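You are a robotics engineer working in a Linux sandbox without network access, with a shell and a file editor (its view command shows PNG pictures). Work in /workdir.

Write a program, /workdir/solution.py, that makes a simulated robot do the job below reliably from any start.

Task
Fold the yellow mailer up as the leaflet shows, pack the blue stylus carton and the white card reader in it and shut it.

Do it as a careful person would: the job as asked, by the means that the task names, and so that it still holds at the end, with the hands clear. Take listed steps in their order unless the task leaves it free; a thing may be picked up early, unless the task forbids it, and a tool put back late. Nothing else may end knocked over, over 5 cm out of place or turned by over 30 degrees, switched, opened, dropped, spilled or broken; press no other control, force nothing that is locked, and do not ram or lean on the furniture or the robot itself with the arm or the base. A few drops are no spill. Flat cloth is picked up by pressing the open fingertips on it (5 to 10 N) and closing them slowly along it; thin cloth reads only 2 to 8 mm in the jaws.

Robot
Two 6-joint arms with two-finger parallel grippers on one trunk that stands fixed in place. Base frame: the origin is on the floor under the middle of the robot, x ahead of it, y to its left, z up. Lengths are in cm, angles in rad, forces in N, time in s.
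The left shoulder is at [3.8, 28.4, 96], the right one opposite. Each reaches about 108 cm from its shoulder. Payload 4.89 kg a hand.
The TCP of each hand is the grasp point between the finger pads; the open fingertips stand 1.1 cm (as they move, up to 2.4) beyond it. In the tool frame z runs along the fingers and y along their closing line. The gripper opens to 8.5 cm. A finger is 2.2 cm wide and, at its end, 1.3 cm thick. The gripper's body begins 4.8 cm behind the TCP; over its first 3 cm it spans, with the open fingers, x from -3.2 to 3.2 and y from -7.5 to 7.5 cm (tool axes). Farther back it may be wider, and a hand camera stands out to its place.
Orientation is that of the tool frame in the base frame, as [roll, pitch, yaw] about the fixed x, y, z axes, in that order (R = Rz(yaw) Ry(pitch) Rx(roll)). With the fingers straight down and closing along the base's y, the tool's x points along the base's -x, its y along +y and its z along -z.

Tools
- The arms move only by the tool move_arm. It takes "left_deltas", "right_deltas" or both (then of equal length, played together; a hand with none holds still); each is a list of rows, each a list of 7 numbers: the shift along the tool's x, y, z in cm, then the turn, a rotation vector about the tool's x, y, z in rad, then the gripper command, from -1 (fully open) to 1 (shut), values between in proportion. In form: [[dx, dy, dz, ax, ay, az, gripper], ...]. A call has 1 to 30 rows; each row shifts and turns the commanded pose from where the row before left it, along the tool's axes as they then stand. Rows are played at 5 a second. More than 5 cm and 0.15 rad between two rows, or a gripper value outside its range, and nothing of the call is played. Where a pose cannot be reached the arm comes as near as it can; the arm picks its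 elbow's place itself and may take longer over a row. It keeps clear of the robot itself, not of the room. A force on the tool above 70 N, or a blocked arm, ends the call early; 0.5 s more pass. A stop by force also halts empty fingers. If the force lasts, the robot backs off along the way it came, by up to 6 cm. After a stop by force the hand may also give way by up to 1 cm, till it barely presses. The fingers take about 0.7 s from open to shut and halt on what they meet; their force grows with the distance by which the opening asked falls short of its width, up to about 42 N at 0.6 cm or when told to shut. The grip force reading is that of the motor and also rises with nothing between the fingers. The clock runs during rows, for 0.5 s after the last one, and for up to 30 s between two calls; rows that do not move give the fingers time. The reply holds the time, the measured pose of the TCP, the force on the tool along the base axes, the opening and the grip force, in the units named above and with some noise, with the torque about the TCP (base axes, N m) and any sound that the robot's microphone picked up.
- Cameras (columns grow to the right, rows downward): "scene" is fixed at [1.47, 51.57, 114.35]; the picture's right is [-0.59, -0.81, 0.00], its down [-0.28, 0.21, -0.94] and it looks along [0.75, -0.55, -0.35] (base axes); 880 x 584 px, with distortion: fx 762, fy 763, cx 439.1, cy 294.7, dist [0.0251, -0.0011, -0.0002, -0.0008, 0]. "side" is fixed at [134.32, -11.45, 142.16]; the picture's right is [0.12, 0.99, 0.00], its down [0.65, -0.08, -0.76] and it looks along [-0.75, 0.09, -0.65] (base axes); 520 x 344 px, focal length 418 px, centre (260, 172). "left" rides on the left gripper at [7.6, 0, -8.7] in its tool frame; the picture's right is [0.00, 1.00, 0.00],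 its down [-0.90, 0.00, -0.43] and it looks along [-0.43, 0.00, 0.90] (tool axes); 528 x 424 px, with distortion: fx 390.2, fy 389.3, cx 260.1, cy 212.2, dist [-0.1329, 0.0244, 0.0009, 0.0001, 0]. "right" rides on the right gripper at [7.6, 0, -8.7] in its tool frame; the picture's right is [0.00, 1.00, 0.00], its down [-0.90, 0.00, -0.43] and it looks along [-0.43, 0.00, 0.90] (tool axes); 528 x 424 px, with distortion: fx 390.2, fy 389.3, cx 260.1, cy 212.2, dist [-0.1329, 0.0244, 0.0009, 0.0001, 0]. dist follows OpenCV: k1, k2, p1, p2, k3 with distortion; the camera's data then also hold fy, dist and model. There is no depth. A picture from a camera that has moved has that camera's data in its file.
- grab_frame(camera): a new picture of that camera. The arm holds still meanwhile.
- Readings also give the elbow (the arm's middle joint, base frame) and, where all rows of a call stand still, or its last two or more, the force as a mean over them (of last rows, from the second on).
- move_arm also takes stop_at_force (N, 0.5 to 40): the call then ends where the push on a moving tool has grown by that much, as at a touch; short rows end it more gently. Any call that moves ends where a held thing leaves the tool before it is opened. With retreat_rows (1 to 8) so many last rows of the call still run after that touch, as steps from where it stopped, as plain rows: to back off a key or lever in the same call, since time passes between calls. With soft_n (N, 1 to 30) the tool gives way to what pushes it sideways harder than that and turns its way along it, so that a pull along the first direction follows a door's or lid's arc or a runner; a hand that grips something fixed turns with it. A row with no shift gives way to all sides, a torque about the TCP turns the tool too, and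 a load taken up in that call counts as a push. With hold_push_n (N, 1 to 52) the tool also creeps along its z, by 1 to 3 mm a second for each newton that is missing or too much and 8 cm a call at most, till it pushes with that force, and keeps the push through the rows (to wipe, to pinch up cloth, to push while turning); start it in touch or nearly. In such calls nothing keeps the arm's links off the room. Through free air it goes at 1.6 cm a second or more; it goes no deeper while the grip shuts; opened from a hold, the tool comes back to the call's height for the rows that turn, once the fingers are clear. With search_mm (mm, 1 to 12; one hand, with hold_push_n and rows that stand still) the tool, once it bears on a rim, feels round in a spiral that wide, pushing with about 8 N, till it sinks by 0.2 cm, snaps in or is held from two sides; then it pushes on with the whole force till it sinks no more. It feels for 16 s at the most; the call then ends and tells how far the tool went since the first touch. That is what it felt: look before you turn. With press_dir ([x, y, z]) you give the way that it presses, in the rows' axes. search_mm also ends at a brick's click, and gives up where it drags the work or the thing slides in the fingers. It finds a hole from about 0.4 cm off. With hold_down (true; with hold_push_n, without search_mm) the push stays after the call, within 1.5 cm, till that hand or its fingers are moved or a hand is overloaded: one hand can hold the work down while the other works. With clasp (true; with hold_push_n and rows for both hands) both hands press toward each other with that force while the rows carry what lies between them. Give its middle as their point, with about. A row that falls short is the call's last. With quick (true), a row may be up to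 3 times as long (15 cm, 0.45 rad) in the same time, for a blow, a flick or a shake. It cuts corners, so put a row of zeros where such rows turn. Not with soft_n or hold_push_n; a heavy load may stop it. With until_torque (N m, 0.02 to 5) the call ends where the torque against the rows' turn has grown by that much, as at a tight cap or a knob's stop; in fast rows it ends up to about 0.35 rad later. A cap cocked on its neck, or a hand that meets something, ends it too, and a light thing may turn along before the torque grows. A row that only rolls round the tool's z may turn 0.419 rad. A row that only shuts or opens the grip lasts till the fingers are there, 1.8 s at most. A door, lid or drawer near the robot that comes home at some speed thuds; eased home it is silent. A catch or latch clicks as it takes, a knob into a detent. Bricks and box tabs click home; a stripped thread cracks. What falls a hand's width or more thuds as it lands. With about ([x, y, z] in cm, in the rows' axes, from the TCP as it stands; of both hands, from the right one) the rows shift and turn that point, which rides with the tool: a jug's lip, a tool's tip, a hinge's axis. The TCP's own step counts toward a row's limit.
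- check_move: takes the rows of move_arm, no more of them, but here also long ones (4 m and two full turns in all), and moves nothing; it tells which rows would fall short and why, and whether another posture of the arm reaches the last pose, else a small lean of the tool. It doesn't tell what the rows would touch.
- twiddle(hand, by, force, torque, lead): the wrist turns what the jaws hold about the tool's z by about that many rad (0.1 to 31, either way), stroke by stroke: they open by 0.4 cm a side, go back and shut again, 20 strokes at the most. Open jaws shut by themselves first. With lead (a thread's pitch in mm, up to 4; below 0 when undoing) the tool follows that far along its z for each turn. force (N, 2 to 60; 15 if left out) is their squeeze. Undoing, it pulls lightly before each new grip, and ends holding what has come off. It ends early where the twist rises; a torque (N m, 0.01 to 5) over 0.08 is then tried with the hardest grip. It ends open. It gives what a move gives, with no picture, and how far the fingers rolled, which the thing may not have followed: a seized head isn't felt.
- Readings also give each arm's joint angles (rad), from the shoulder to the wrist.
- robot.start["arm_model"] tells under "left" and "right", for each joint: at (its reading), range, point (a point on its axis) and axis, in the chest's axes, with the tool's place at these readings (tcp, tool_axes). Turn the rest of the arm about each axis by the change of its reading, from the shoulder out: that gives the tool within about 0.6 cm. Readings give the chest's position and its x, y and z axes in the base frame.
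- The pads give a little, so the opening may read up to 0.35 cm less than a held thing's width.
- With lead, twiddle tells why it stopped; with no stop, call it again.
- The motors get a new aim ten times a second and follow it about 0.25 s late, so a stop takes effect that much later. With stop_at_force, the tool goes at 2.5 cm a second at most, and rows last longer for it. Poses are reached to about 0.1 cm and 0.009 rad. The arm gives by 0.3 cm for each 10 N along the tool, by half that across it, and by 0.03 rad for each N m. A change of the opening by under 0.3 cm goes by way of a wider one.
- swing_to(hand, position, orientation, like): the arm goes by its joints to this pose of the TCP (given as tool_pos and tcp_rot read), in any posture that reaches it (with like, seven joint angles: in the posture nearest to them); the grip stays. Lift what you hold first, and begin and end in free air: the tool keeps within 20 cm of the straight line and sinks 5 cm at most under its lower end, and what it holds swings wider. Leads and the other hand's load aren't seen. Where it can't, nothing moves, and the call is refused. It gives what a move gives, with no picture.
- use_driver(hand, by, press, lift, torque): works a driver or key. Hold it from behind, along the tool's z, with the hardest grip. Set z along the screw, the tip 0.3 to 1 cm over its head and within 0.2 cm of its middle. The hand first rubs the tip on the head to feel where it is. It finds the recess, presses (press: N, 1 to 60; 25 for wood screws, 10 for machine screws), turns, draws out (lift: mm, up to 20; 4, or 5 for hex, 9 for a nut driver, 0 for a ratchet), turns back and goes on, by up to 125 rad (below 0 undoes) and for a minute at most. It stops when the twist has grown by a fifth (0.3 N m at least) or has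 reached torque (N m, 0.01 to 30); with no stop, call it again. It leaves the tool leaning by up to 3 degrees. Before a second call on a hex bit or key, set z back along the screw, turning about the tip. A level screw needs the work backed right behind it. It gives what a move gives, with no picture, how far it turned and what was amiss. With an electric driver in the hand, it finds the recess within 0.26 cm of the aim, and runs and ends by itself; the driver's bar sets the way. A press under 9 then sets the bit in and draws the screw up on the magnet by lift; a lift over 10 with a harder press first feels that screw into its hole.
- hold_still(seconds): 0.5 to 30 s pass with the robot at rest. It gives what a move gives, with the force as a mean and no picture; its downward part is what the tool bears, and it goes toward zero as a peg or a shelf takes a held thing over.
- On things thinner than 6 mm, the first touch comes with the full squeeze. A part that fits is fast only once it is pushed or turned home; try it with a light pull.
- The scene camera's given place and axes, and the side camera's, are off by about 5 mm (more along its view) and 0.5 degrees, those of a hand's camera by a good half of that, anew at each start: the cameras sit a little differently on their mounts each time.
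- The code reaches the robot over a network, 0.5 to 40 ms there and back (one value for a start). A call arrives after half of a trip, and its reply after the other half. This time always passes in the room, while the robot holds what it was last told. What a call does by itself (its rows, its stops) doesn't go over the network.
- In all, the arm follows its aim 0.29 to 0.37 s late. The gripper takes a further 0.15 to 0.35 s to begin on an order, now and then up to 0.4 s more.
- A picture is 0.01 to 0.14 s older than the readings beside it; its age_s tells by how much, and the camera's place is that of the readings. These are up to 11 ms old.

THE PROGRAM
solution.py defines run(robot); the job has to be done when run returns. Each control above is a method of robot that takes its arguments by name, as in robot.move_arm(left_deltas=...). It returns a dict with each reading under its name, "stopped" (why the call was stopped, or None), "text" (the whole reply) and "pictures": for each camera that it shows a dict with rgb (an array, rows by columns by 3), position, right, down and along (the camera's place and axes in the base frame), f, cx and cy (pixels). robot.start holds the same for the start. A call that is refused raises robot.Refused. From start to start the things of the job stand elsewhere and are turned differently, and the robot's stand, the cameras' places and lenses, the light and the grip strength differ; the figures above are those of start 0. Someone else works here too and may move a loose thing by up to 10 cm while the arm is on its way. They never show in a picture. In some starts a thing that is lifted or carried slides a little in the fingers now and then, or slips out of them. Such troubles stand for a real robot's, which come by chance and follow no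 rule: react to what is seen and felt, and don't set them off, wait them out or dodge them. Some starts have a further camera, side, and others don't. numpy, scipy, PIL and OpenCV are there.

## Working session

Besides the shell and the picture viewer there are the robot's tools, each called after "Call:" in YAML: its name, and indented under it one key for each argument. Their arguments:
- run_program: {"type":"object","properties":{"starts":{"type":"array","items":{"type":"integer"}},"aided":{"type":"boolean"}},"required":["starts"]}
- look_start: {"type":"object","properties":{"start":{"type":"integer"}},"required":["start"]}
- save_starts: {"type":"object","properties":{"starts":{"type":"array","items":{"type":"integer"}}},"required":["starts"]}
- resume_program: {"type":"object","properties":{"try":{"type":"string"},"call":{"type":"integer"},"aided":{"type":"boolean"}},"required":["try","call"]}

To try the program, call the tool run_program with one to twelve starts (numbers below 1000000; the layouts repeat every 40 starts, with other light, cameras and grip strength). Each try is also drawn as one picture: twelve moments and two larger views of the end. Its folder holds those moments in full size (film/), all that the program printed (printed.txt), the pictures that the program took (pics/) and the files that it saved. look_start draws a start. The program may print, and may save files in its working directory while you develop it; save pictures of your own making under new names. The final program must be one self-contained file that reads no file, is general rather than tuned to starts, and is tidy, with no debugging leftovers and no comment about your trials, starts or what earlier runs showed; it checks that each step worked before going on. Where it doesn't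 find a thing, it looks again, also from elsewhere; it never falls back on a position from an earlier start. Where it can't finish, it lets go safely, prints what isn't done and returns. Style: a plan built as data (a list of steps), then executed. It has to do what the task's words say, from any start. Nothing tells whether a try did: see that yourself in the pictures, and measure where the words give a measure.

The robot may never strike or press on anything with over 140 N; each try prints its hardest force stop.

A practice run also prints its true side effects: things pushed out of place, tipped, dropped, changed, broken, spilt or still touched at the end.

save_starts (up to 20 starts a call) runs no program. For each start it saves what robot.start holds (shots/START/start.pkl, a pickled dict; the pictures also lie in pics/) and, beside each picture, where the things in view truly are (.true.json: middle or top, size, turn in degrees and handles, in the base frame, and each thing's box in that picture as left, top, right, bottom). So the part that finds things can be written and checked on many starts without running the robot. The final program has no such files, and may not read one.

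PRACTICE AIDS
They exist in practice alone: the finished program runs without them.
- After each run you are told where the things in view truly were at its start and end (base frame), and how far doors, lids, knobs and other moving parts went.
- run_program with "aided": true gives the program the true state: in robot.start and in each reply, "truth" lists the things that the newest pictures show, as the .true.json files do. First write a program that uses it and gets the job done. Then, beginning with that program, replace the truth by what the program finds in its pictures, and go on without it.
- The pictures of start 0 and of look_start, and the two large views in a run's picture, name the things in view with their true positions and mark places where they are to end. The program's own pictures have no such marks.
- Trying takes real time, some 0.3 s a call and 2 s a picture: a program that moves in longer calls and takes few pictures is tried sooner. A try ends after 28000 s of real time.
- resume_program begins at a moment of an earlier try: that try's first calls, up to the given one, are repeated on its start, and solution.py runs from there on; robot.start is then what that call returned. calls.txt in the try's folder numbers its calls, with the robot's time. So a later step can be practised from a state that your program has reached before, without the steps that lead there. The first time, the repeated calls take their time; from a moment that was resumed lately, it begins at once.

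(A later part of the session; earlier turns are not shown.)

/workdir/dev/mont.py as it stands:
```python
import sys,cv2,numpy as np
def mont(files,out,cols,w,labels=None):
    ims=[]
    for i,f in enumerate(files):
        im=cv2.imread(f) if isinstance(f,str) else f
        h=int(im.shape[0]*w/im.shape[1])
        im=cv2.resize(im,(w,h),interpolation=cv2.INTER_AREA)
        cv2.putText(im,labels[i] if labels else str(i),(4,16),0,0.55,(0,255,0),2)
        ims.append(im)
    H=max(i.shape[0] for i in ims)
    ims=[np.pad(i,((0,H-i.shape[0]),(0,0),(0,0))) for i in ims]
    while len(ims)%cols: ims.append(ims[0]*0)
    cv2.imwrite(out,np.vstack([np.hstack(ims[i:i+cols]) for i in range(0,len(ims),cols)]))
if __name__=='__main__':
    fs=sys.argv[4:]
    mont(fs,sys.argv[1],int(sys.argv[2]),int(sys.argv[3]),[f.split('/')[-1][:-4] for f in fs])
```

View /workdir/pics/m0.png

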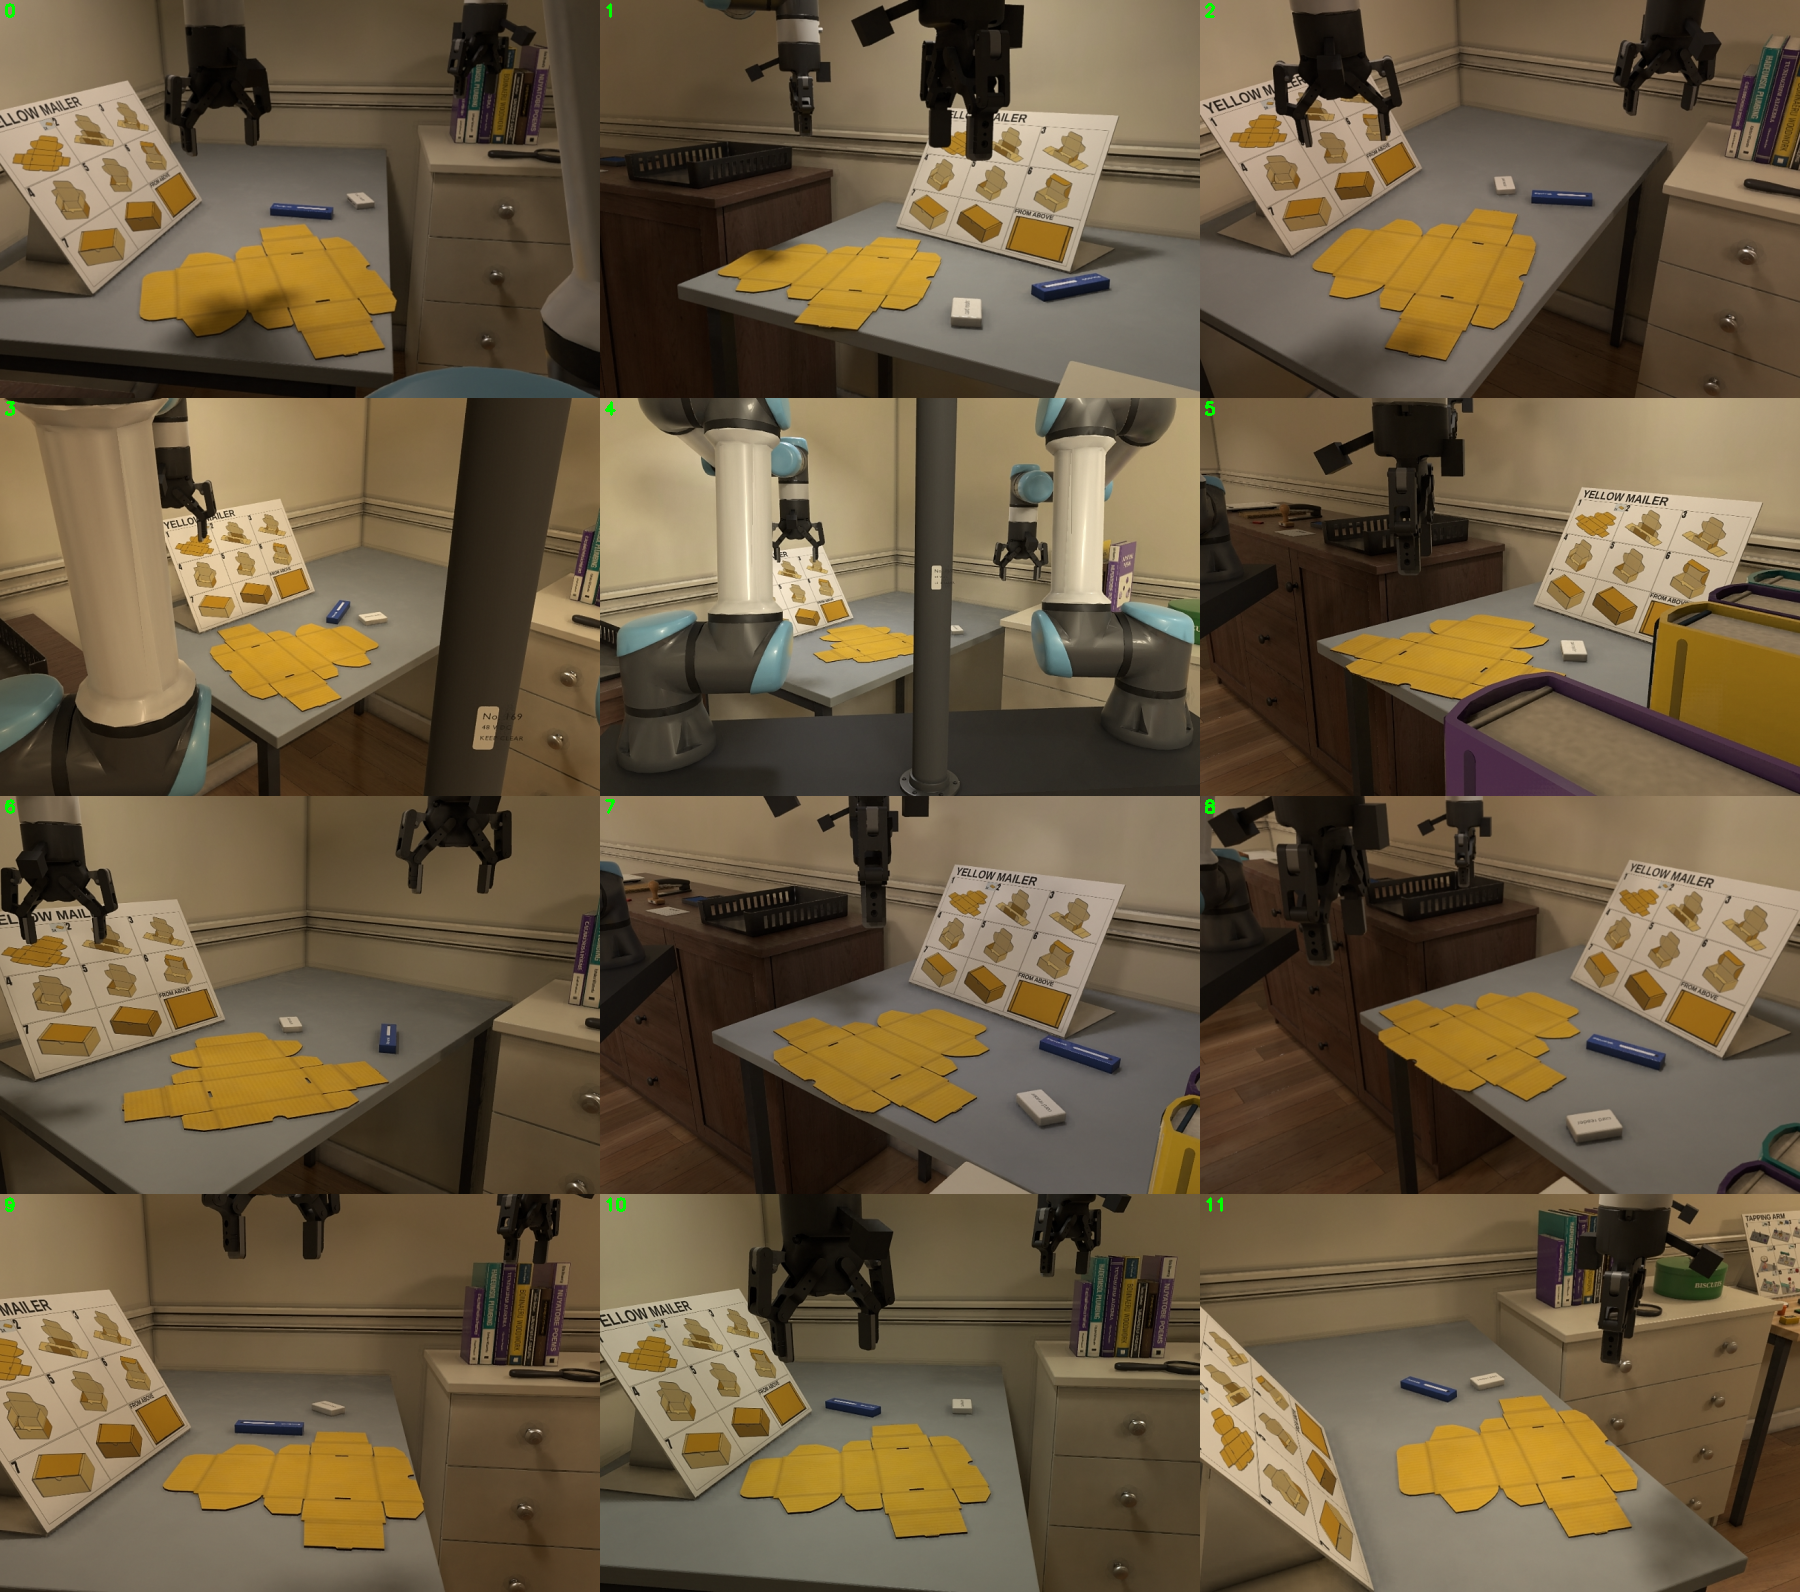

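```bash
cd /workdir; python3 -c "
import cv2
im=cv2.imread('shots/7/pics/000_scene.png')[90:370,440:790]
cv2.imwrite('pics/leaf.png',cv2.resize(im,None,fx=4,fy=4,interpolation=cv2.INTER_CUBIC))
"; python3 - <<'E'
import json,glob
T={}
for f in sorted(glob.glob(f'/workdir/shots/0/pics/*.true.json')):
    for t in json.load(open(f))['things']: T[t['name']]=t
for s in range(40):
  for f in sorted(glob.glob(f'/workdir/shots/{s}/pics/*.true.json')):
    for t in json.load(open(f))['things']:
        if t['name'] not in T: T[t['name']]=t; print(s,t)
E
```

```text
1 {'name': 'yellow mailer right wall top', 'centre': [78.2, 24.3, 74.1], 'moves': 'turns', 'axis': [0.86, -0.52, 0.0], 'pivot': [78.1, 24.0, 74.1], 'now': -0.0, 'shut_open': [90.0, 0.0], 'box': [202, 250, 254, 320]}
1 {'name': 'yellow mailer right inner wall', 'centre': [79.9, 27.0, 74.1], 'handles': [[80.9, 28.8, 74.1]], 'moves': 'turns', 'axis': [0.86, -0.52, 0.0], 'pivot': [78.4, 24.5, 74.1], 'now': -0.0, 'shut_open': [90.0, 0.0], 'box': [208, 252, 300, 338]}
1 {'name': 'yellow mailer right front ear', 'centre': [82.8, 16.6, 74.1], 'handles': [[83.4, 18.2, 74.1]], 'moves': 'turns', 'axis': [0.86, -0.52, 0.0], 'pivot': [81.9, 14.5, 74.1], 'now': -0.0, 'shut_open': [90.0, 0.0], 'box': [128, 296, 187, 338]}
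2 {'name': 'yellow mailer left front ear', 'centre': [53.5, 1.0, 74.1], 'handles': [[52.2, 2.2, 74.1]], 'moves': 'turns', 'axis': [0.49, 0.87, 0.0], 'pivot': [55.4, -0.3, 74.1], 'now': -0.0, 'shut_open': [90.0, 0.0], 'box': [36, 25, 104, 93]}
3 {'name': 'magnifying glass', 'centre': [66.5, -56.6, 82.9], 'size': [19.0, 8.3, 1.8], 'yaw': -131.0, 'tilt': 0, 'foot_top_z': [82.0, 83.8], 'handles': [[69.6, -53.0, 82.9]]}
3 {'name': 'lid', 'centre': [54.4, -87.0, 90.8], 'size': [20.2, 20.2, 3.4], 'yaw': -140.0, 'tilt': 0, 'foot_top_z': [89.1, 92.5], 'handles': [[54.4, -87.0, 92.0]]}
3 {'name': 'biscuit tin', 'centre': [54.4, -87.0, 86.2], 'size': [19.6, 19.6, 8.5], 'yaw': -140.0, 'tilt': 0, 'foot_top_z': [82.0, 90.5]}
4 {'name': 'paperback', 'centre': [80.8, -68.6, 90.9], 'size': [2.2, 11.2, 17.8], 'yaw': -135.0, 'tilt': 0, 'foot_top_z': [82.0, 99.8]}
4 {'name': 'book', 'centre': [86.9, -65.9, 93.7], 'size': [3.2, 16.0, 23.5], 'yaw': -135.0, 'tilt': 0, 'foot_top_z': [82.0, 105.5]}
6 {'name': 'leaflet', 'centre': [96.3, 36.0, 87.3], 'size': [42.0, 19.3, 26.5], 'yaw': -45.0, 'tilt': 0, 'foot_top_z': [74.0, 100.5], 'box': [100, 183, 463, 438]}
```

View /workdir/pics/leaf.png

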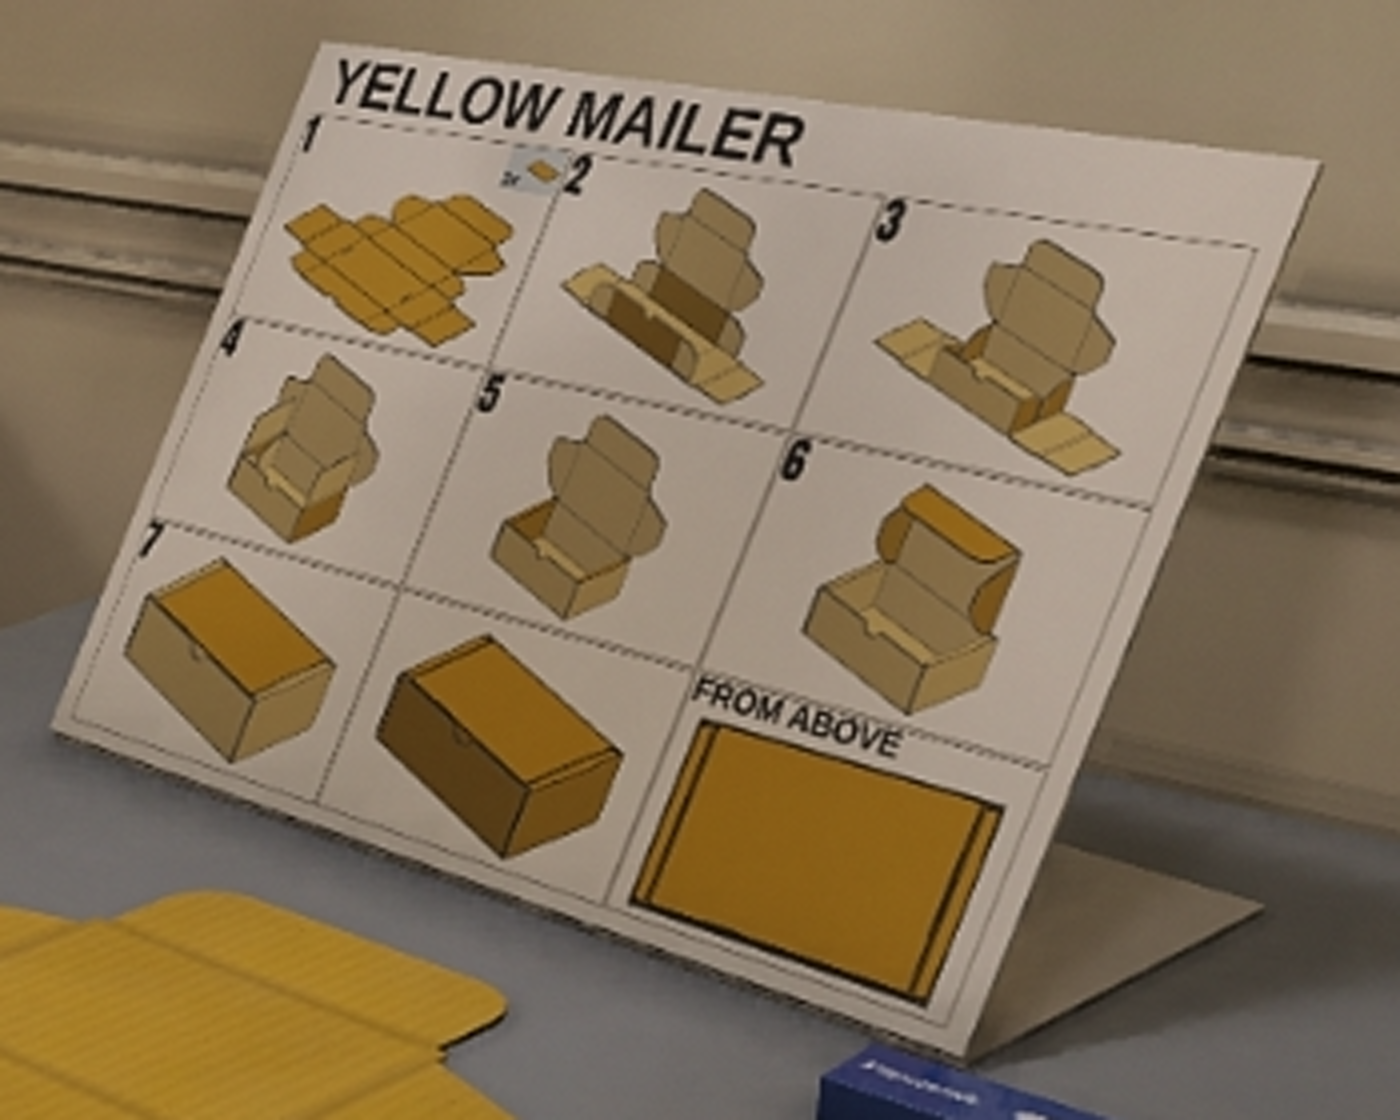

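View /workdir/pics/m1.png

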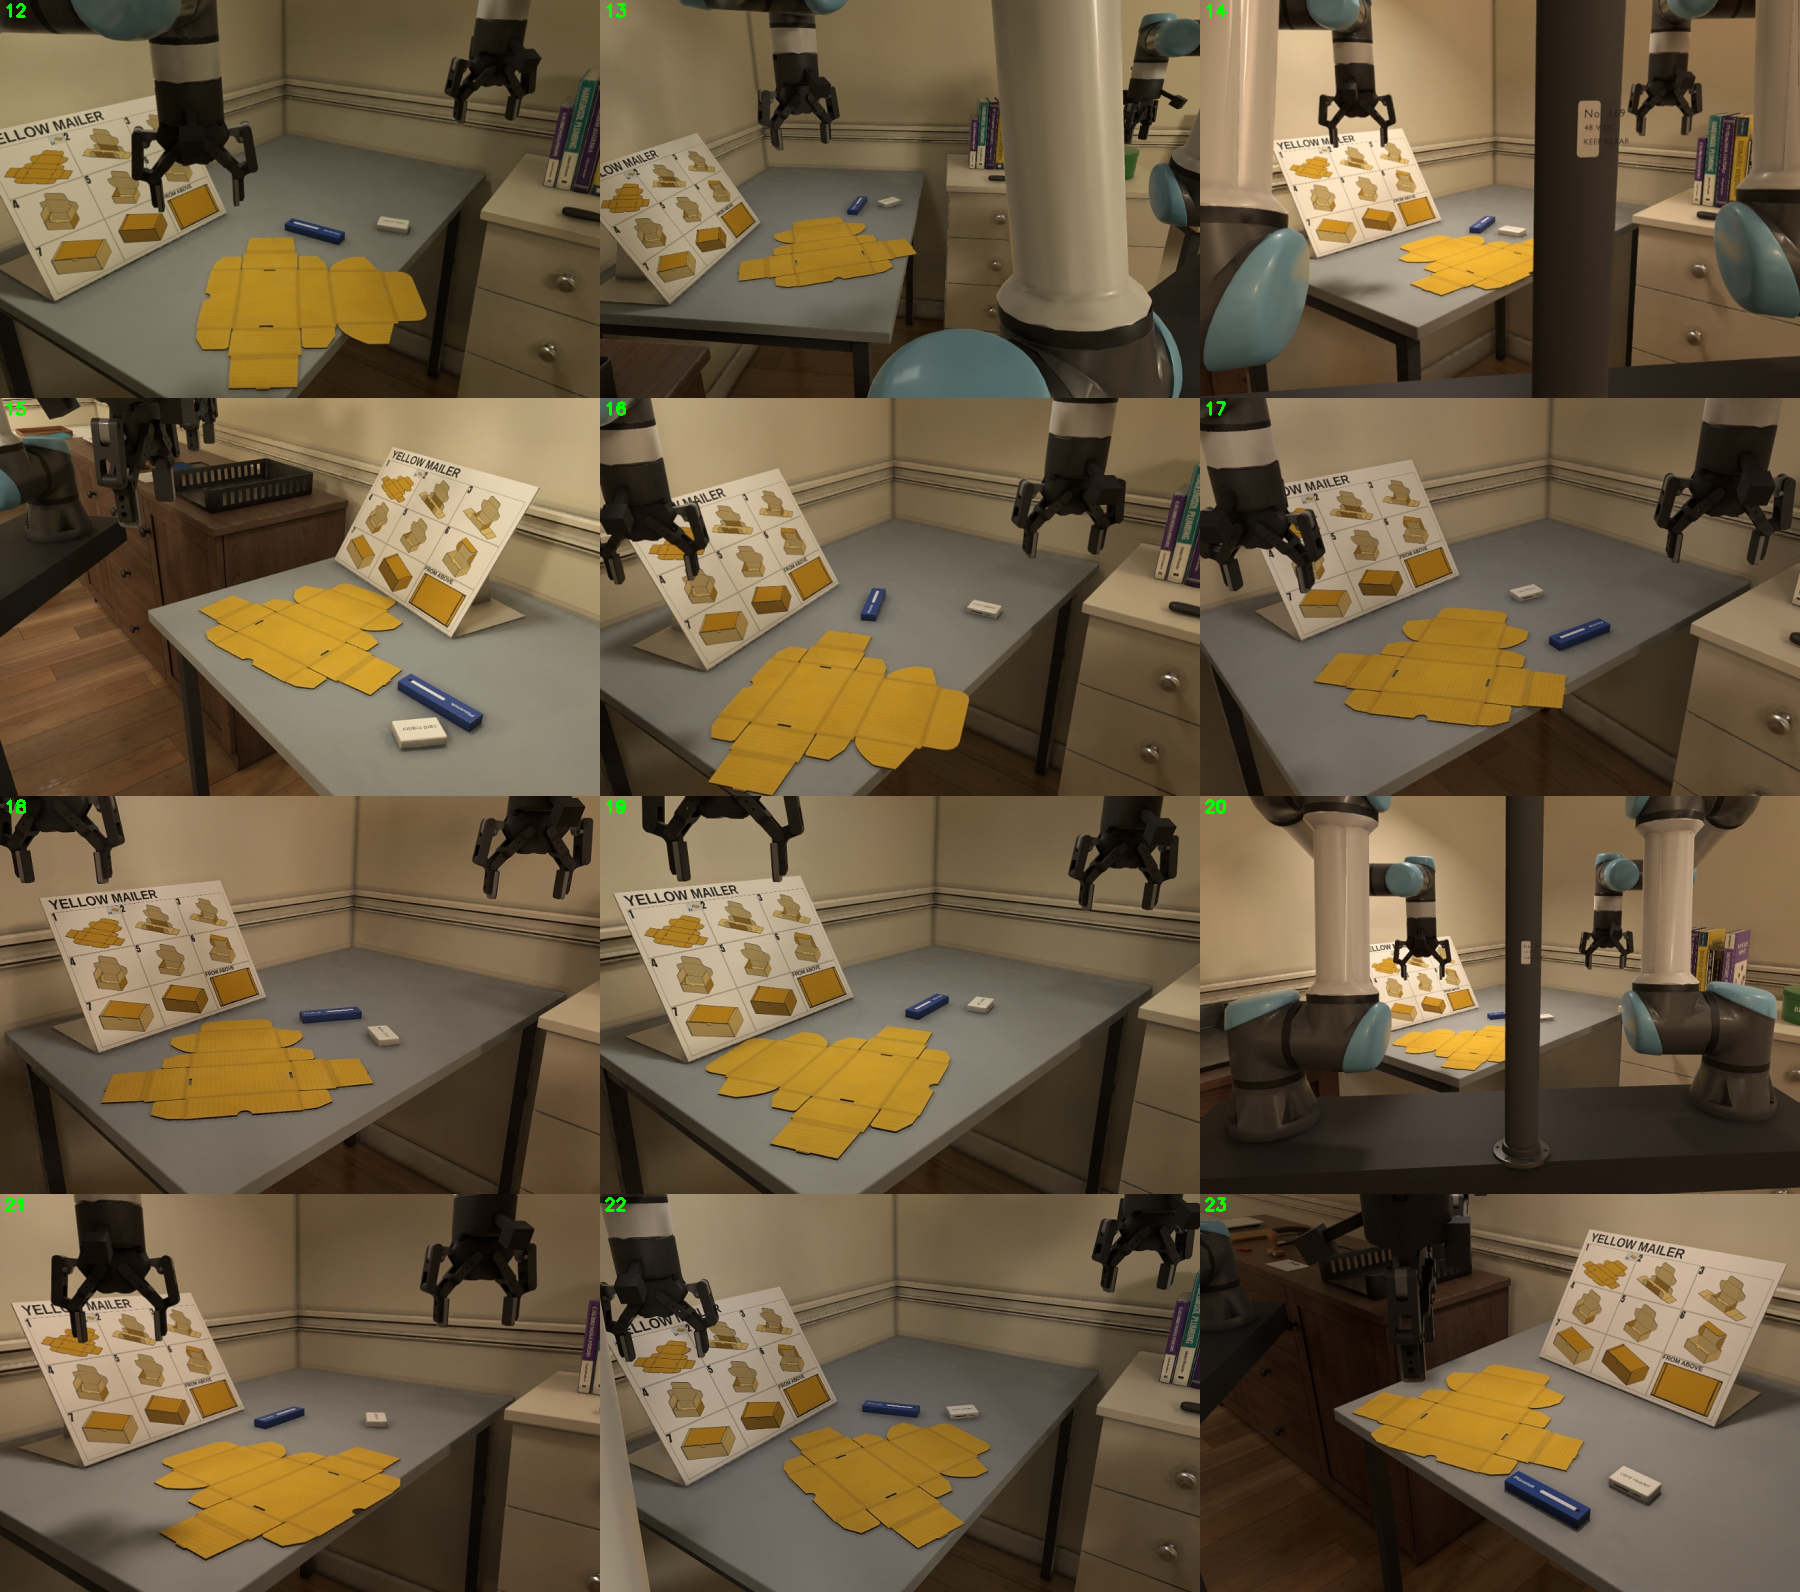

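```bash
cd /workdir; cat > dev/lib0.py <<'E'
import numpy as np, cv2, time, pickle, json
from scipy.spatial.transform import Rotation as Rot
np.set_printoptions(precision=2,suppress=True,linewidth=150)
def unit(v):
    v=np.asarray(v,float); return v/np.linalg.norm(v)
def rv(axis,ang): return Rot.from_rotvec(unit(axis)*ang).as_matrix()
def frame(z,y):
    z=unit(z); y=np.asarray(y,float); y=unit(y-z*(y@z)); return np.column_stack([np.cross(y,z),y,z])
D=np.radians
class Bot:
    def __init__(s,robot):
        s.r=robot; s.last=robot.start; s.g={}; s.truth={}
        for h in('left','right'):
            s.g[h]=-1.0 if s.last[h+'_width']>8.3 else (1.0 if s.last[h+'_width']<0.5 else 1-2*s.last[h+'_width']/8.5)
        s.note(s.last)
    def note(s,rep):
        if 'left_tool_pos' in rep: s.last=rep
        for t in rep.get('truth',[]) or []: s.truth[t['name'].replace('yellow mailer ','')]=t
        return rep
    def pose(s,h):
        return np.array(s.last[h+'_tool_pos'],float),Rot.from_euler('xyz',s.last[h+'_tcp_rot']).as_matrix()
    def F(s,h): return np.array(s.last[h+'_ft_force'])
    def move(s,left=None,right=None,step=3.0,astep=0.12,**kw):
        """left/right: lists of (p,R,g) waypoints of equal length"""
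        W={h:w for h,w in(('left',left),('right',right)) if w is not None}
        n=len(next(iter(W.values())))
        cur={h:(*s.pose(h),s.g[h]) for h in W}
        P={h:[] for h in W}
        for i in range(n):
            k=1; nx={}
            for h in W:
                p,R,g=W[h][i]
                p=cur[h][0] if p is None else np.asarray(p,float); R=cur[h][1] if R is None else R; g=cur[h][2] if g is None else g
                nx[h]=(p,R,g)
                k=max(k,int(np.ceil(np.linalg.norm(p-cur[h][0])/step)),int(np.ceil(Rot.from_matrix(cur[h][1].T@R).magnitude()/astep)))
            for h in W:
                p0,R0,g0=cur[h]; p,R,g=nx[h]; w=Rot.from_matrix(R0.T@R).as_rotvec()
                for j in range(1,k+1):
                    P[h].append((p0+(p-p0)*j/k,R0@Rot.from_rotvec(w*j/k).as_matrix(),g))
                cur[h]=nx[h]
        N=len(next(iter(P.values())))
        for a in range(0,N,30):
            args={}
            for h in W:
                p0,R0=s.pose(h); rows=[]
                for p,R,g in P[h][a:a+30]:
                    d=R0.T@(p-p0); w=Rot.from_matrix(R0.T@R).as_rotvec()
                    d*=min(1,4.95/max(np.linalg.norm(d),1e-9)); w*=min(1,0.149/max(np.linalg.norm(w),1e-9))
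                    rows.append([*map(float,d),*map(float,w),float(g)]); p0=p0+R0@d; R0=R0@Rot.from_rotvec(w).as_matrix(); s.g[h]=g
                args[h+'_deltas']=rows
            rep=s.note(s.r.move_arm(**args,**kw))
            if rep['stopped']: print('  stopped:',rep['stopped']); break
        return rep
    def go(s,h,p=None,R=None,g=None,**kw): return s.move(**{h:[(p,R,g)]},**kw)
    def pic(s,cam): return s.note(s.r.grab_frame(camera=cam))['pictures'][cam]
    def show(s,h,tag=''):
        print(tag,h,'t',s.last['t'],'p',np.array(s.last[h+'_tool_pos']),'F',s.F(h),'T',s.last[h+'_torque'],'w',s.last[h+'_width'])
DOWN=frame([0,0,-1],[0,1,0])
E
cat > dev/e1.py <<'E'
def run(robot):
    b=Bot(robot); t0=time.time()
    rep=b.go('left',[66,8,108],DOWN)
    print(rep['text']); print(rep.keys(), list(rep['pictures']) if 'pictures' in rep else None, time.time()-t0)
    rep=robot.grab_frame(camera='left'); print(rep['text'],rep.keys(), time.time()-t0)
    Rv=rv([0,1,0],D(25.5))@DOWN
    for x,y,z in [(66,12,112),(55,10,95),(70,0,95),(60,-3,95),(72,22,95),(60,22,95)]:
        cam=np.array([x,y,z+8.]); b.go('left',cam-Rv@np.array([7.6,0,-8.7]),Rv); b.pic('left'); b.show('left')
    print(time.time()-t0)
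    b.go('left',[62,10,95],DOWN,1)
    R=frame([0,1,0],[1,0,0]); R=rv([1,0,0],D(-25))@R
    print(R)
    b.go('right',[62,-14,100],frame([0,1,-0.45],[-1,0,0]),-1); b.pic('right'); b.show('right')
    b.go('left',None,rv([0,0,1],D(90))@DOWN); b.pic('right')
    b.go('left',None,None,-1); b.pic('right');b.show('left')
    print(time.time()-t0)
E
cat dev/lib0.py dev/e1.py > solution.py
```

```text
(no output)
```

Call:
run_program:
  starts: [0]
  aided: true

```text
start 0: the program ran to its end; ended at 25 s after 21 calls; force stops 0; side effects: none; picture: runs/003_start0/film.png
truly, at the start (base frame, cm): yellow mailer middle [60.3, 6.3, 74.1], turned -23.0 degrees; blue stylus carton middle [82.6, -9.0, 74.8], turned -139.0 degrees; yellow mailer inside top [60.5, 6.6, 74.3], turned -23.0 degrees; white card reader middle [80.0, -23.3, 74.8], turned 159.0 degrees; yellow mailer lid middle [66.5, 20.9, 74.1], turned to -0.0 degrees (shut 90.0, open 0.0); yellow mailer back wall middle [63.5, 13.7, 74.1], turned to -0.0 degrees (shut 90.0, open 0.0); yellow mailer left lid wing middle [57.5, 24.8, 74.1], turned to 0.0 degrees (shut 90.0, open 0.0); yellow mailer left back ear middle [53.5, 17.7, 74.1], turned to 0.0 degrees (shut 90.0, open 0.0); yellow mailer tuck flap middle [69.5, 27.9, 74.1], turned to -0.0 degrees (shut 90.0, open 0.0); yellow mailer right lid wing middle [75.6, 17.1, 74.1], turned to 0.0 degrees (shut 90.0, open 0.0); yellow mailer right back ear middle [73.3, 9.3, 74.1], turned to 0.0 degrees (shut 90.0, open 0.0); yellow mailer left outer wall middle [49.5, 10.9, 74.1], turned to -0.0 degrees (shut 90.0, open 0.0); yellow mailer left wall top middle [46.5, 12.1, 74.1], turned to -0.0 degrees (shut 90.0, open 0.0);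 yellow mailer right outer wall middle [71.1, 1.7, 74.1], turned to -0.0 degrees (shut 90.0, open 0.0); yellow mailer left inner wall middle [43.6, 13.3, 74.1], turned to -0.0 degrees (shut 90.0, open 0.0); yellow mailer front wall middle [57.2, -1.1, 74.1], turned to 0.0 degrees (shut 90.0, open 0.0)
truly, at the end (base frame, cm): yellow mailer middle [60.3, 6.3, 74.1], turned -23.0 degrees; blue stylus carton middle [82.6, -9.0, 74.8], turned -139.0 degrees; yellow mailer inside top [60.5, 6.6, 74.3], turned -23.0 degrees; white card reader middle [80.0, -23.3, 74.8], turned 159.0 degrees; yellow mailer back wall middle [63.5, 13.7, 74.1], turned to -0.0 degrees (shut 90.0, open 0.0); yellow mailer right back ear middle [73.3, 9.3, 74.1], turned to 0.0 degrees (shut 90.0, open 0.0); yellow mailer left back ear middle [53.5, 17.7, 74.1], turned to 0.0 degrees (shut 90.0, open 0.0); yellow mailer lid middle [66.5, 20.9, 74.1], turned to -0.0 degrees (shut 90.0, open 0.0); yellow mailer front wall middle [57.2, -1.1, 74.1], turned to 0.0 degrees (shut 90.0, open 0.0); yellow mailer right outer wall middle [71.1, 1.7, 74.1], turned to -0.0 degrees (shut 90.0, open 0.0); yellow mailer left outer wall middle [49.5, 10.9, 74.1], turned to -0.0 degrees (shut 90.0, open 0.0); yellow mailer right lid wing middle [75.6, 17.1, 74.1], turned to 0.0 degrees (shut 90.0, open 0.0); yellow mailer left lid wing middle [57.5, 24.8, 74.1], turned to 0.0 degrees (shut 90.0, open 0.0); yellow mailer right wall top middle [74.1, 0.4, 74.1], turned to -0.0 degrees (shut 90.0, open 0.0); yellow mailer left wall top middle [46.5, 12.1, 74.1], turned to -0.0 degrees (shut 90.0, open 0.0); yellow mailer right front ear middle [67.1, -5.2, 74.1], turned to -0.0 degrees (shut 90.0, open 0.0)
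truly, parts that move: yellow mailer lid turns from 90 (shut) to 0 (open) degrees: -0 at the start, -0 to -0 on the way, -0 at the end; yellow mailer back wall turns from 90 (shut) to 0 (open) degrees: -0 at the start, -0 to -0 on the way, -0 at the end; yellow mailer left lid wing turns from 90 (shut) to 0 (open) degrees: 0 at the start, 0 to 0 on the way, 0 at the end; yellow mailer left back ear turns from 90 (shut) to 0 (open) degrees: 0 at the start, 0 to 0 on the way, 0 at the end; yellow mailer tuck flap turns from 90 (shut) to 0 (open) degrees: -0 at the start, -0 to -0 on the way, -0 at the end; yellow mailer right lid wing turns from 90 (shut) to 0 (open) degrees: 0 at the start, 0 to 0 on the way, 0 at the end; yellow mailer right back ear turns from 90 (shut) to 0 (open) degrees: 0 at the start, 0 to 0 on the way, 0 at the end; yellow mailer left outer wall turns from 90 (shut) to 0 (open) degrees: -0 at the start, -0 to -0 on the way, -0 at the end
t: 1.9
left_tool_pos: [65.96, 7.89, 108.19]
left_tcp_rot: [3.14, 0.002, -3.141]
left_ft_force: [-0.2, -0.9, 0.4]
left_torque: [0.02, 0.02, 0.01]
left_width: 8.54
left_gripper_force: 0.0
left_joint angles: [0.323, 0.45, 0.0, 1.168, 1.62, 1.573, 0.321]
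left_elbow: [23.37, 35.44, 134.07]
right_tool_pos: [60.86, -33.7, 100.23]
right_tcp_rot: [-3.142, 0.0, 3.142]
right_ft_force: [0.2, -0.7, 0.8]
right_torque: [0.03, 0.01, 0.0]
right_width: 8.52
right_gripper_force: 0.0
right_joint angles: [-0.094, 0.166, 0.0, 1.756, 1.922, 1.571, -0.093]
right_elbow: [13.05, -41.82, 137.79]
left joints allow a turn about the tool's z of: [3.316, -2.618]
chest position: [0.01, -0.0, 96.02]
chest axes: [[1.0, 0.0, 0.0], [0.0, 1.0, 0.0], [0.0, 0.0, 1.0]]
dict_keys(['stopped', 'text', 't', 'left_tool_pos', 'left_tcp_rot', 'left_ft_force', 'left_torque', 'left_width', 'left_gripper_force', 'left_joint angles', 'left_elbow', 'right_tool_pos', 'right_tcp_rot', 'right_ft_force', 'right_torque', 'right_width', 'right_gripper_force', 'right_joint angles', 'right_elbow', "left joints allow a turn about the tool's z of", 'chest position', 'chest axes', 'truth', 'pictures']) [] 1.877873420715332
taken dict_keys(['stopped', 'text', 'taken', 'truth', 'pictures']) 3.175431251525879
 left t 3.5 p [ 69.21  12.09 108.94] F [0.5 0.  0.5] T [0.03, 0.0, -0.04] w 8.54
 left t 5.6 p [58.27 10.17 91.47] F [ 0.   0.  -0.2] T [0.0, -0.01, 0.0] w 8.54
 left t 7.5 p [72.96 -0.18 92.18] F [ 0.3 -0.2 -0.4] T [0.01, -0.03, 0.02] w 8.54
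 left t 9.1 p [62.81 -2.95 91.76] F [ 0.3 -0.1  0.7] T [0.02, -0.01, 0.0] w 8.54
 left t 11.8 p [75.2  22.12 91.78] F [-0.2 -0.3 -0.3] T [-0.04, 0.02, -0.02] w 8.54
 left t 13.6 p [62.99 21.82 91.73] F [-0.4  0.5  0.5] T [0.0, -0.05, 0.02] w 8.54
22.268259286880493
[[ 0.    1.    0.  ]
 [ 0.42  0.    0.91]
 [ 0.91  0.   -0.42]]
 right t 19.2 p [ 62.01 -13.96  99.96] F [ 0.4 -0.8 -0.8] T [0.05, 0.03, 0.02] w 8.52
 left t 24.7 p [61.95  9.98 95.24] F [-0.4 -0.6  0. ] T [0.02, 0.01, 0.0] w 8.54
36.61147975921631
```

```bash
cd /workdir; ls runs/003_start0 runs/003_start0/pics runs/003_start0/film; cat runs/003_start0/calls.txt | cut -c1-200| head -8; python3 dev/mont.py pics/a.png 3 528 runs/003_start0/pics/*[0-9]_{left,right}.png
```

```text
runs/003_start0:
calls.txt
film
film.png
pics
printed.txt
solution.py

runs/003_start0/film:
00_0s.png
01_0s.png
02_6s.png
03_6s.png
04_12s.png
05_12s.png
06_19s.png
07_19s.png
08_25s.png
09_25s.png
10_25s.png
11_25s.png

runs/003_start0/pics:
000_left.json
000_left.png
000_right.json
000_right.png
000_scene.json
000_scene.png
000_side.json
000_side.png
002_left.json
002_left.png
004_left.json
004_left.png
007_left.json
007_left.png
009_left.json
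009_left.png
011_left.json
011_left.png
014_left.json
014_left.png
016_left.json
016_left.png
020_right.json
020_right.png
022_right.json
022_right.png
025_right.json
025_right.png
1 1.9 s move_arm
2 2.0 s grab_frame
3 3.5 s move_arm
4 3.5 s grab_frame
5 5.6 s move_arm
6 5.6 s grab_frame
7 7.5 s move_arm
8 7.6 s grab_frame
```

View /workdir/pics/a.png

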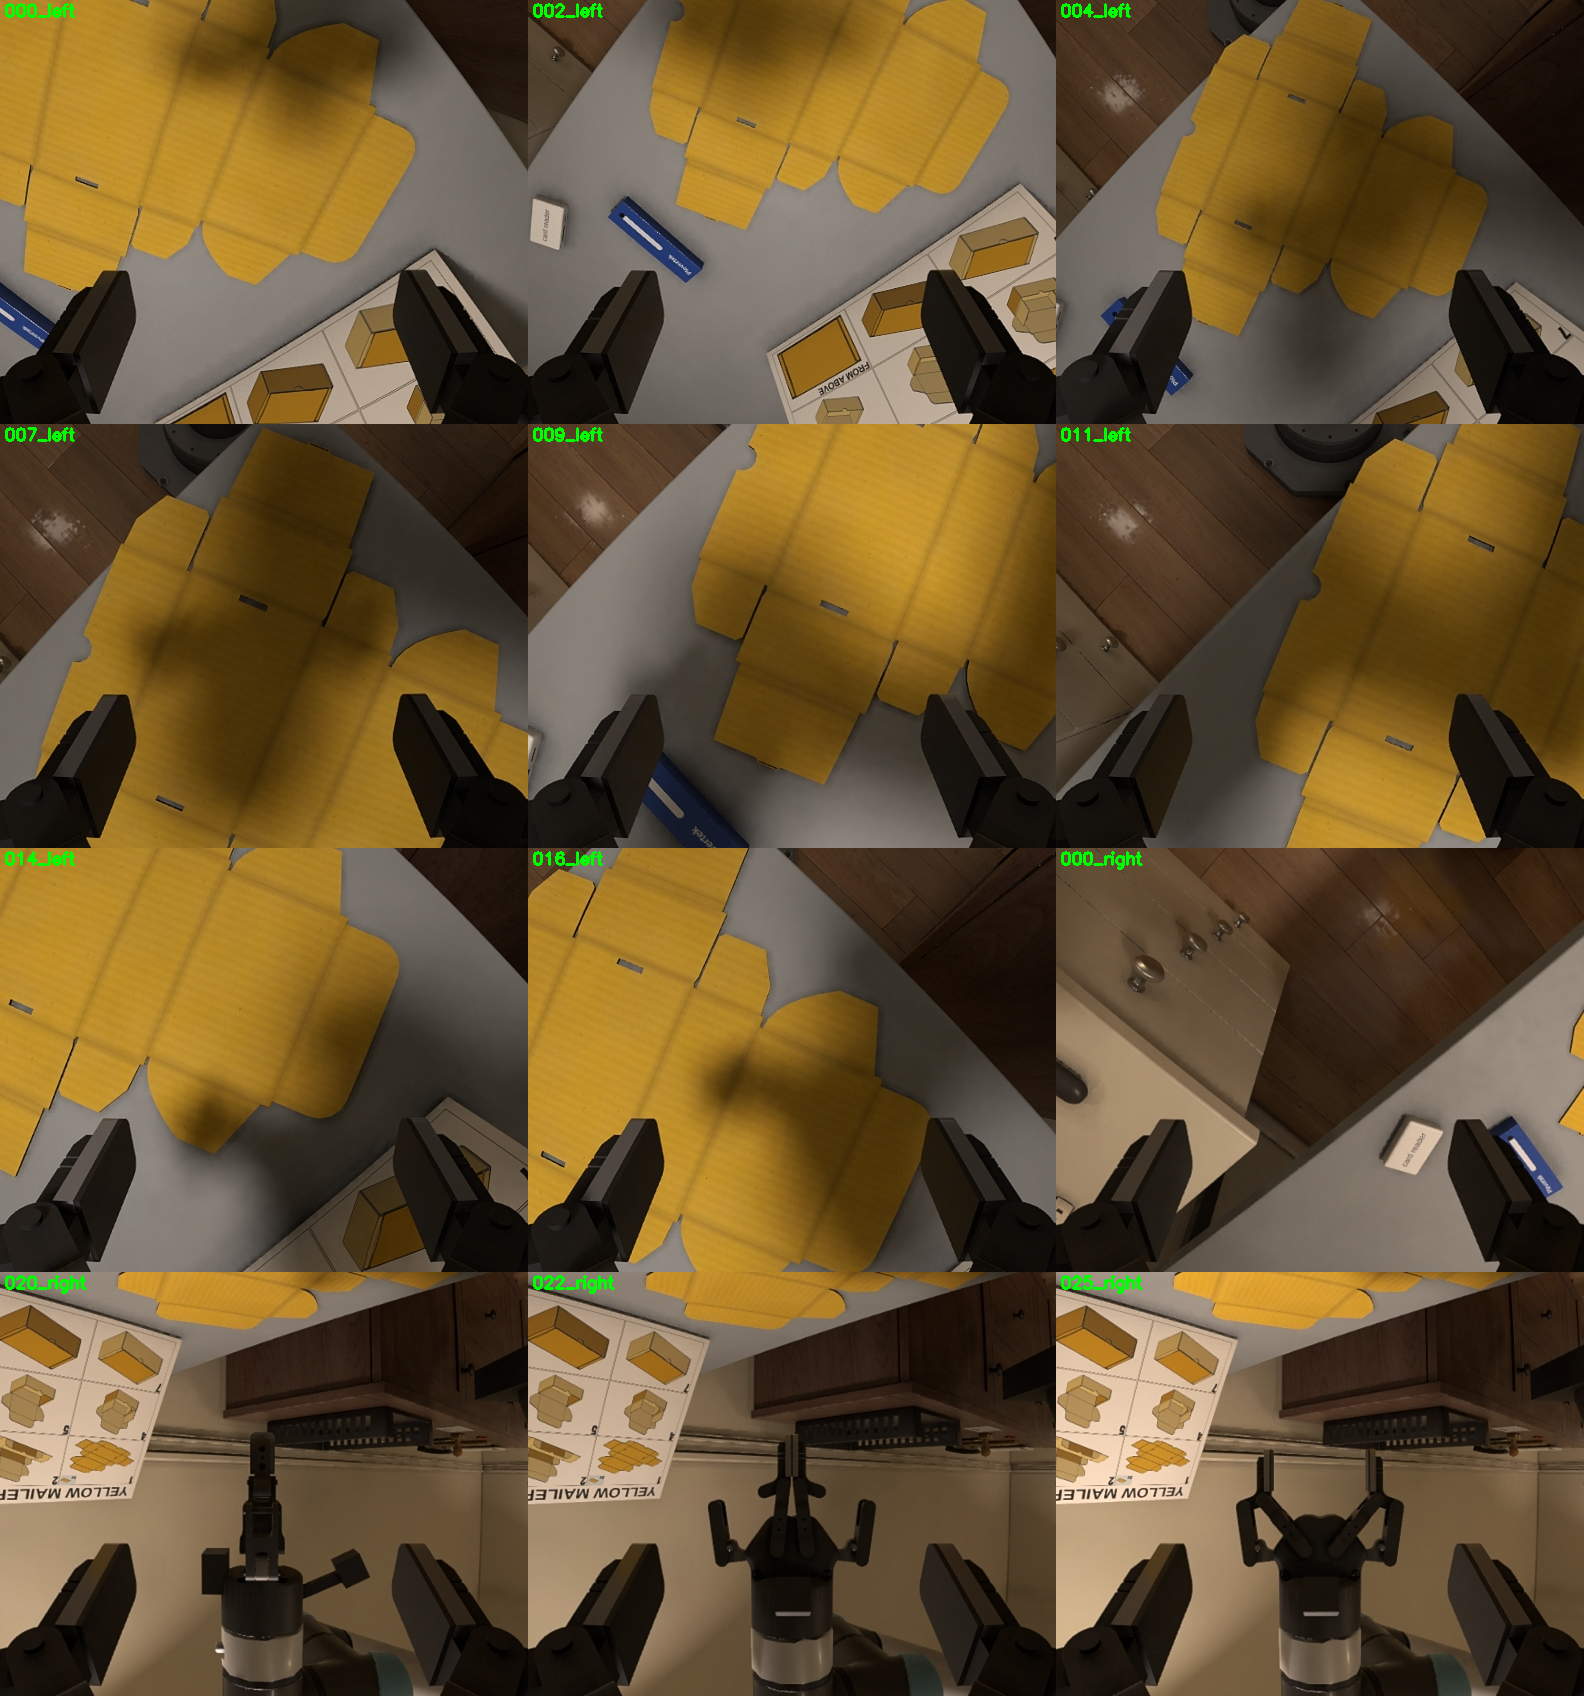

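```bash
cd /workdir; cat > dev/vis.py <<'E'
import numpy as np,cv2,json
def load(f):
    c=json.load(open(f[:-4]+'.json')); c['rgb']=cv2.imread(f)[:,:,::-1].copy()
    for k in('position','right','down','along'): c[k]=np.array(c[k])
    return c
def project(c,P):
    q=(np.asarray(P)-c['position'])@np.column_stack([c['right'],c['down'],c['along']])
    z=q[...,2]; zz=np.where(z>0.1,z,0.1); x=q[...,0]/zz;y=q[...,1]/zz
    k1,k2,p1,p2,k3=c.get('dist',[0]*5); r=x*x+y*y
    s=1+r*(k1+r*(k2+r*k3))
    u=c['f']*(x*s+2*p1*x*y+p2*(r+2*x*x))+c['cx']; v=c.get('fy',c['f'])*(y*s+p1*(r+2*y*y)+2*p2*x*y)+c['cy']
    bad=(z<=0.1)|(r>1.6)
    return np.stack([np.where(bad,-1e4,u),np.where(bad,-1e4,v)],-1)
def ortho(c,o,u,v,ur,vr,s):
    a,b=np.meshgrid(np.arange(ur[0],ur[1],1/s),np.arange(vr[1],vr[0],-1/s))
    P=np.array(o)+a[...,None]*u+b[...,None]*v
    m=project(c,P).astype(np.float32)
    return cv2.remap(c['rgb'],m[...,0],m[...,1],cv2.INTER_CUBIC)
E
python3 - <<'E'
import sys;sys.path.insert(0,'/workdir/dev')
from vis import *
a=np.radians(-23.1);u=np.array([np.cos(a),np.sin(a),0]);v=np.array([-np.sin(a),np.cos(a),0])
S=30
def o(n): return ortho(load(f'/workdir/runs/003_start0/pics/{n}_left.png'),[60.3,6.3,74.28],u,v,(-23,23),(-13,28),S)
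im=o('004')
im[:, 23*S:]=o('009')[:,23*S:]
im[:15*S,23*S:]=o('014')[:15*S,23*S:]
im[:,:17*S]=o('007')[:,:17*S]
im[:17*S,:23*S]=o('000')[:17*S,:23*S]
im=(255*(im/255.)**0.6).astype(np.uint8)[:,:,::-1].copy()
for x in range(-22,23,2):
    for y in range(-12,28,2):
        cv2.circle(im,((x+23)*S,(28-y)*S),2,(255,0,0) if x%10 and y%10 else (0,0,255),-1)
cv2.imwrite('/workdir/pics/a.png',im)
ims=[cv2.imread(f'/workdir/runs/003_start0/pics/{n}_right.png')[150:400,170:380][::-1] for n in('020','022','025')]
im=np.hstack(ims); im=(255*(im/255.)**0.45).astype(np.uint8)
cv2.imwrite('/workdir/pics/b.png',cv2.resize(im,None,fx=2.5,fy=2.5,interpolation=cv2.INTER_CUBIC))
E
```

```text
(no output)
```

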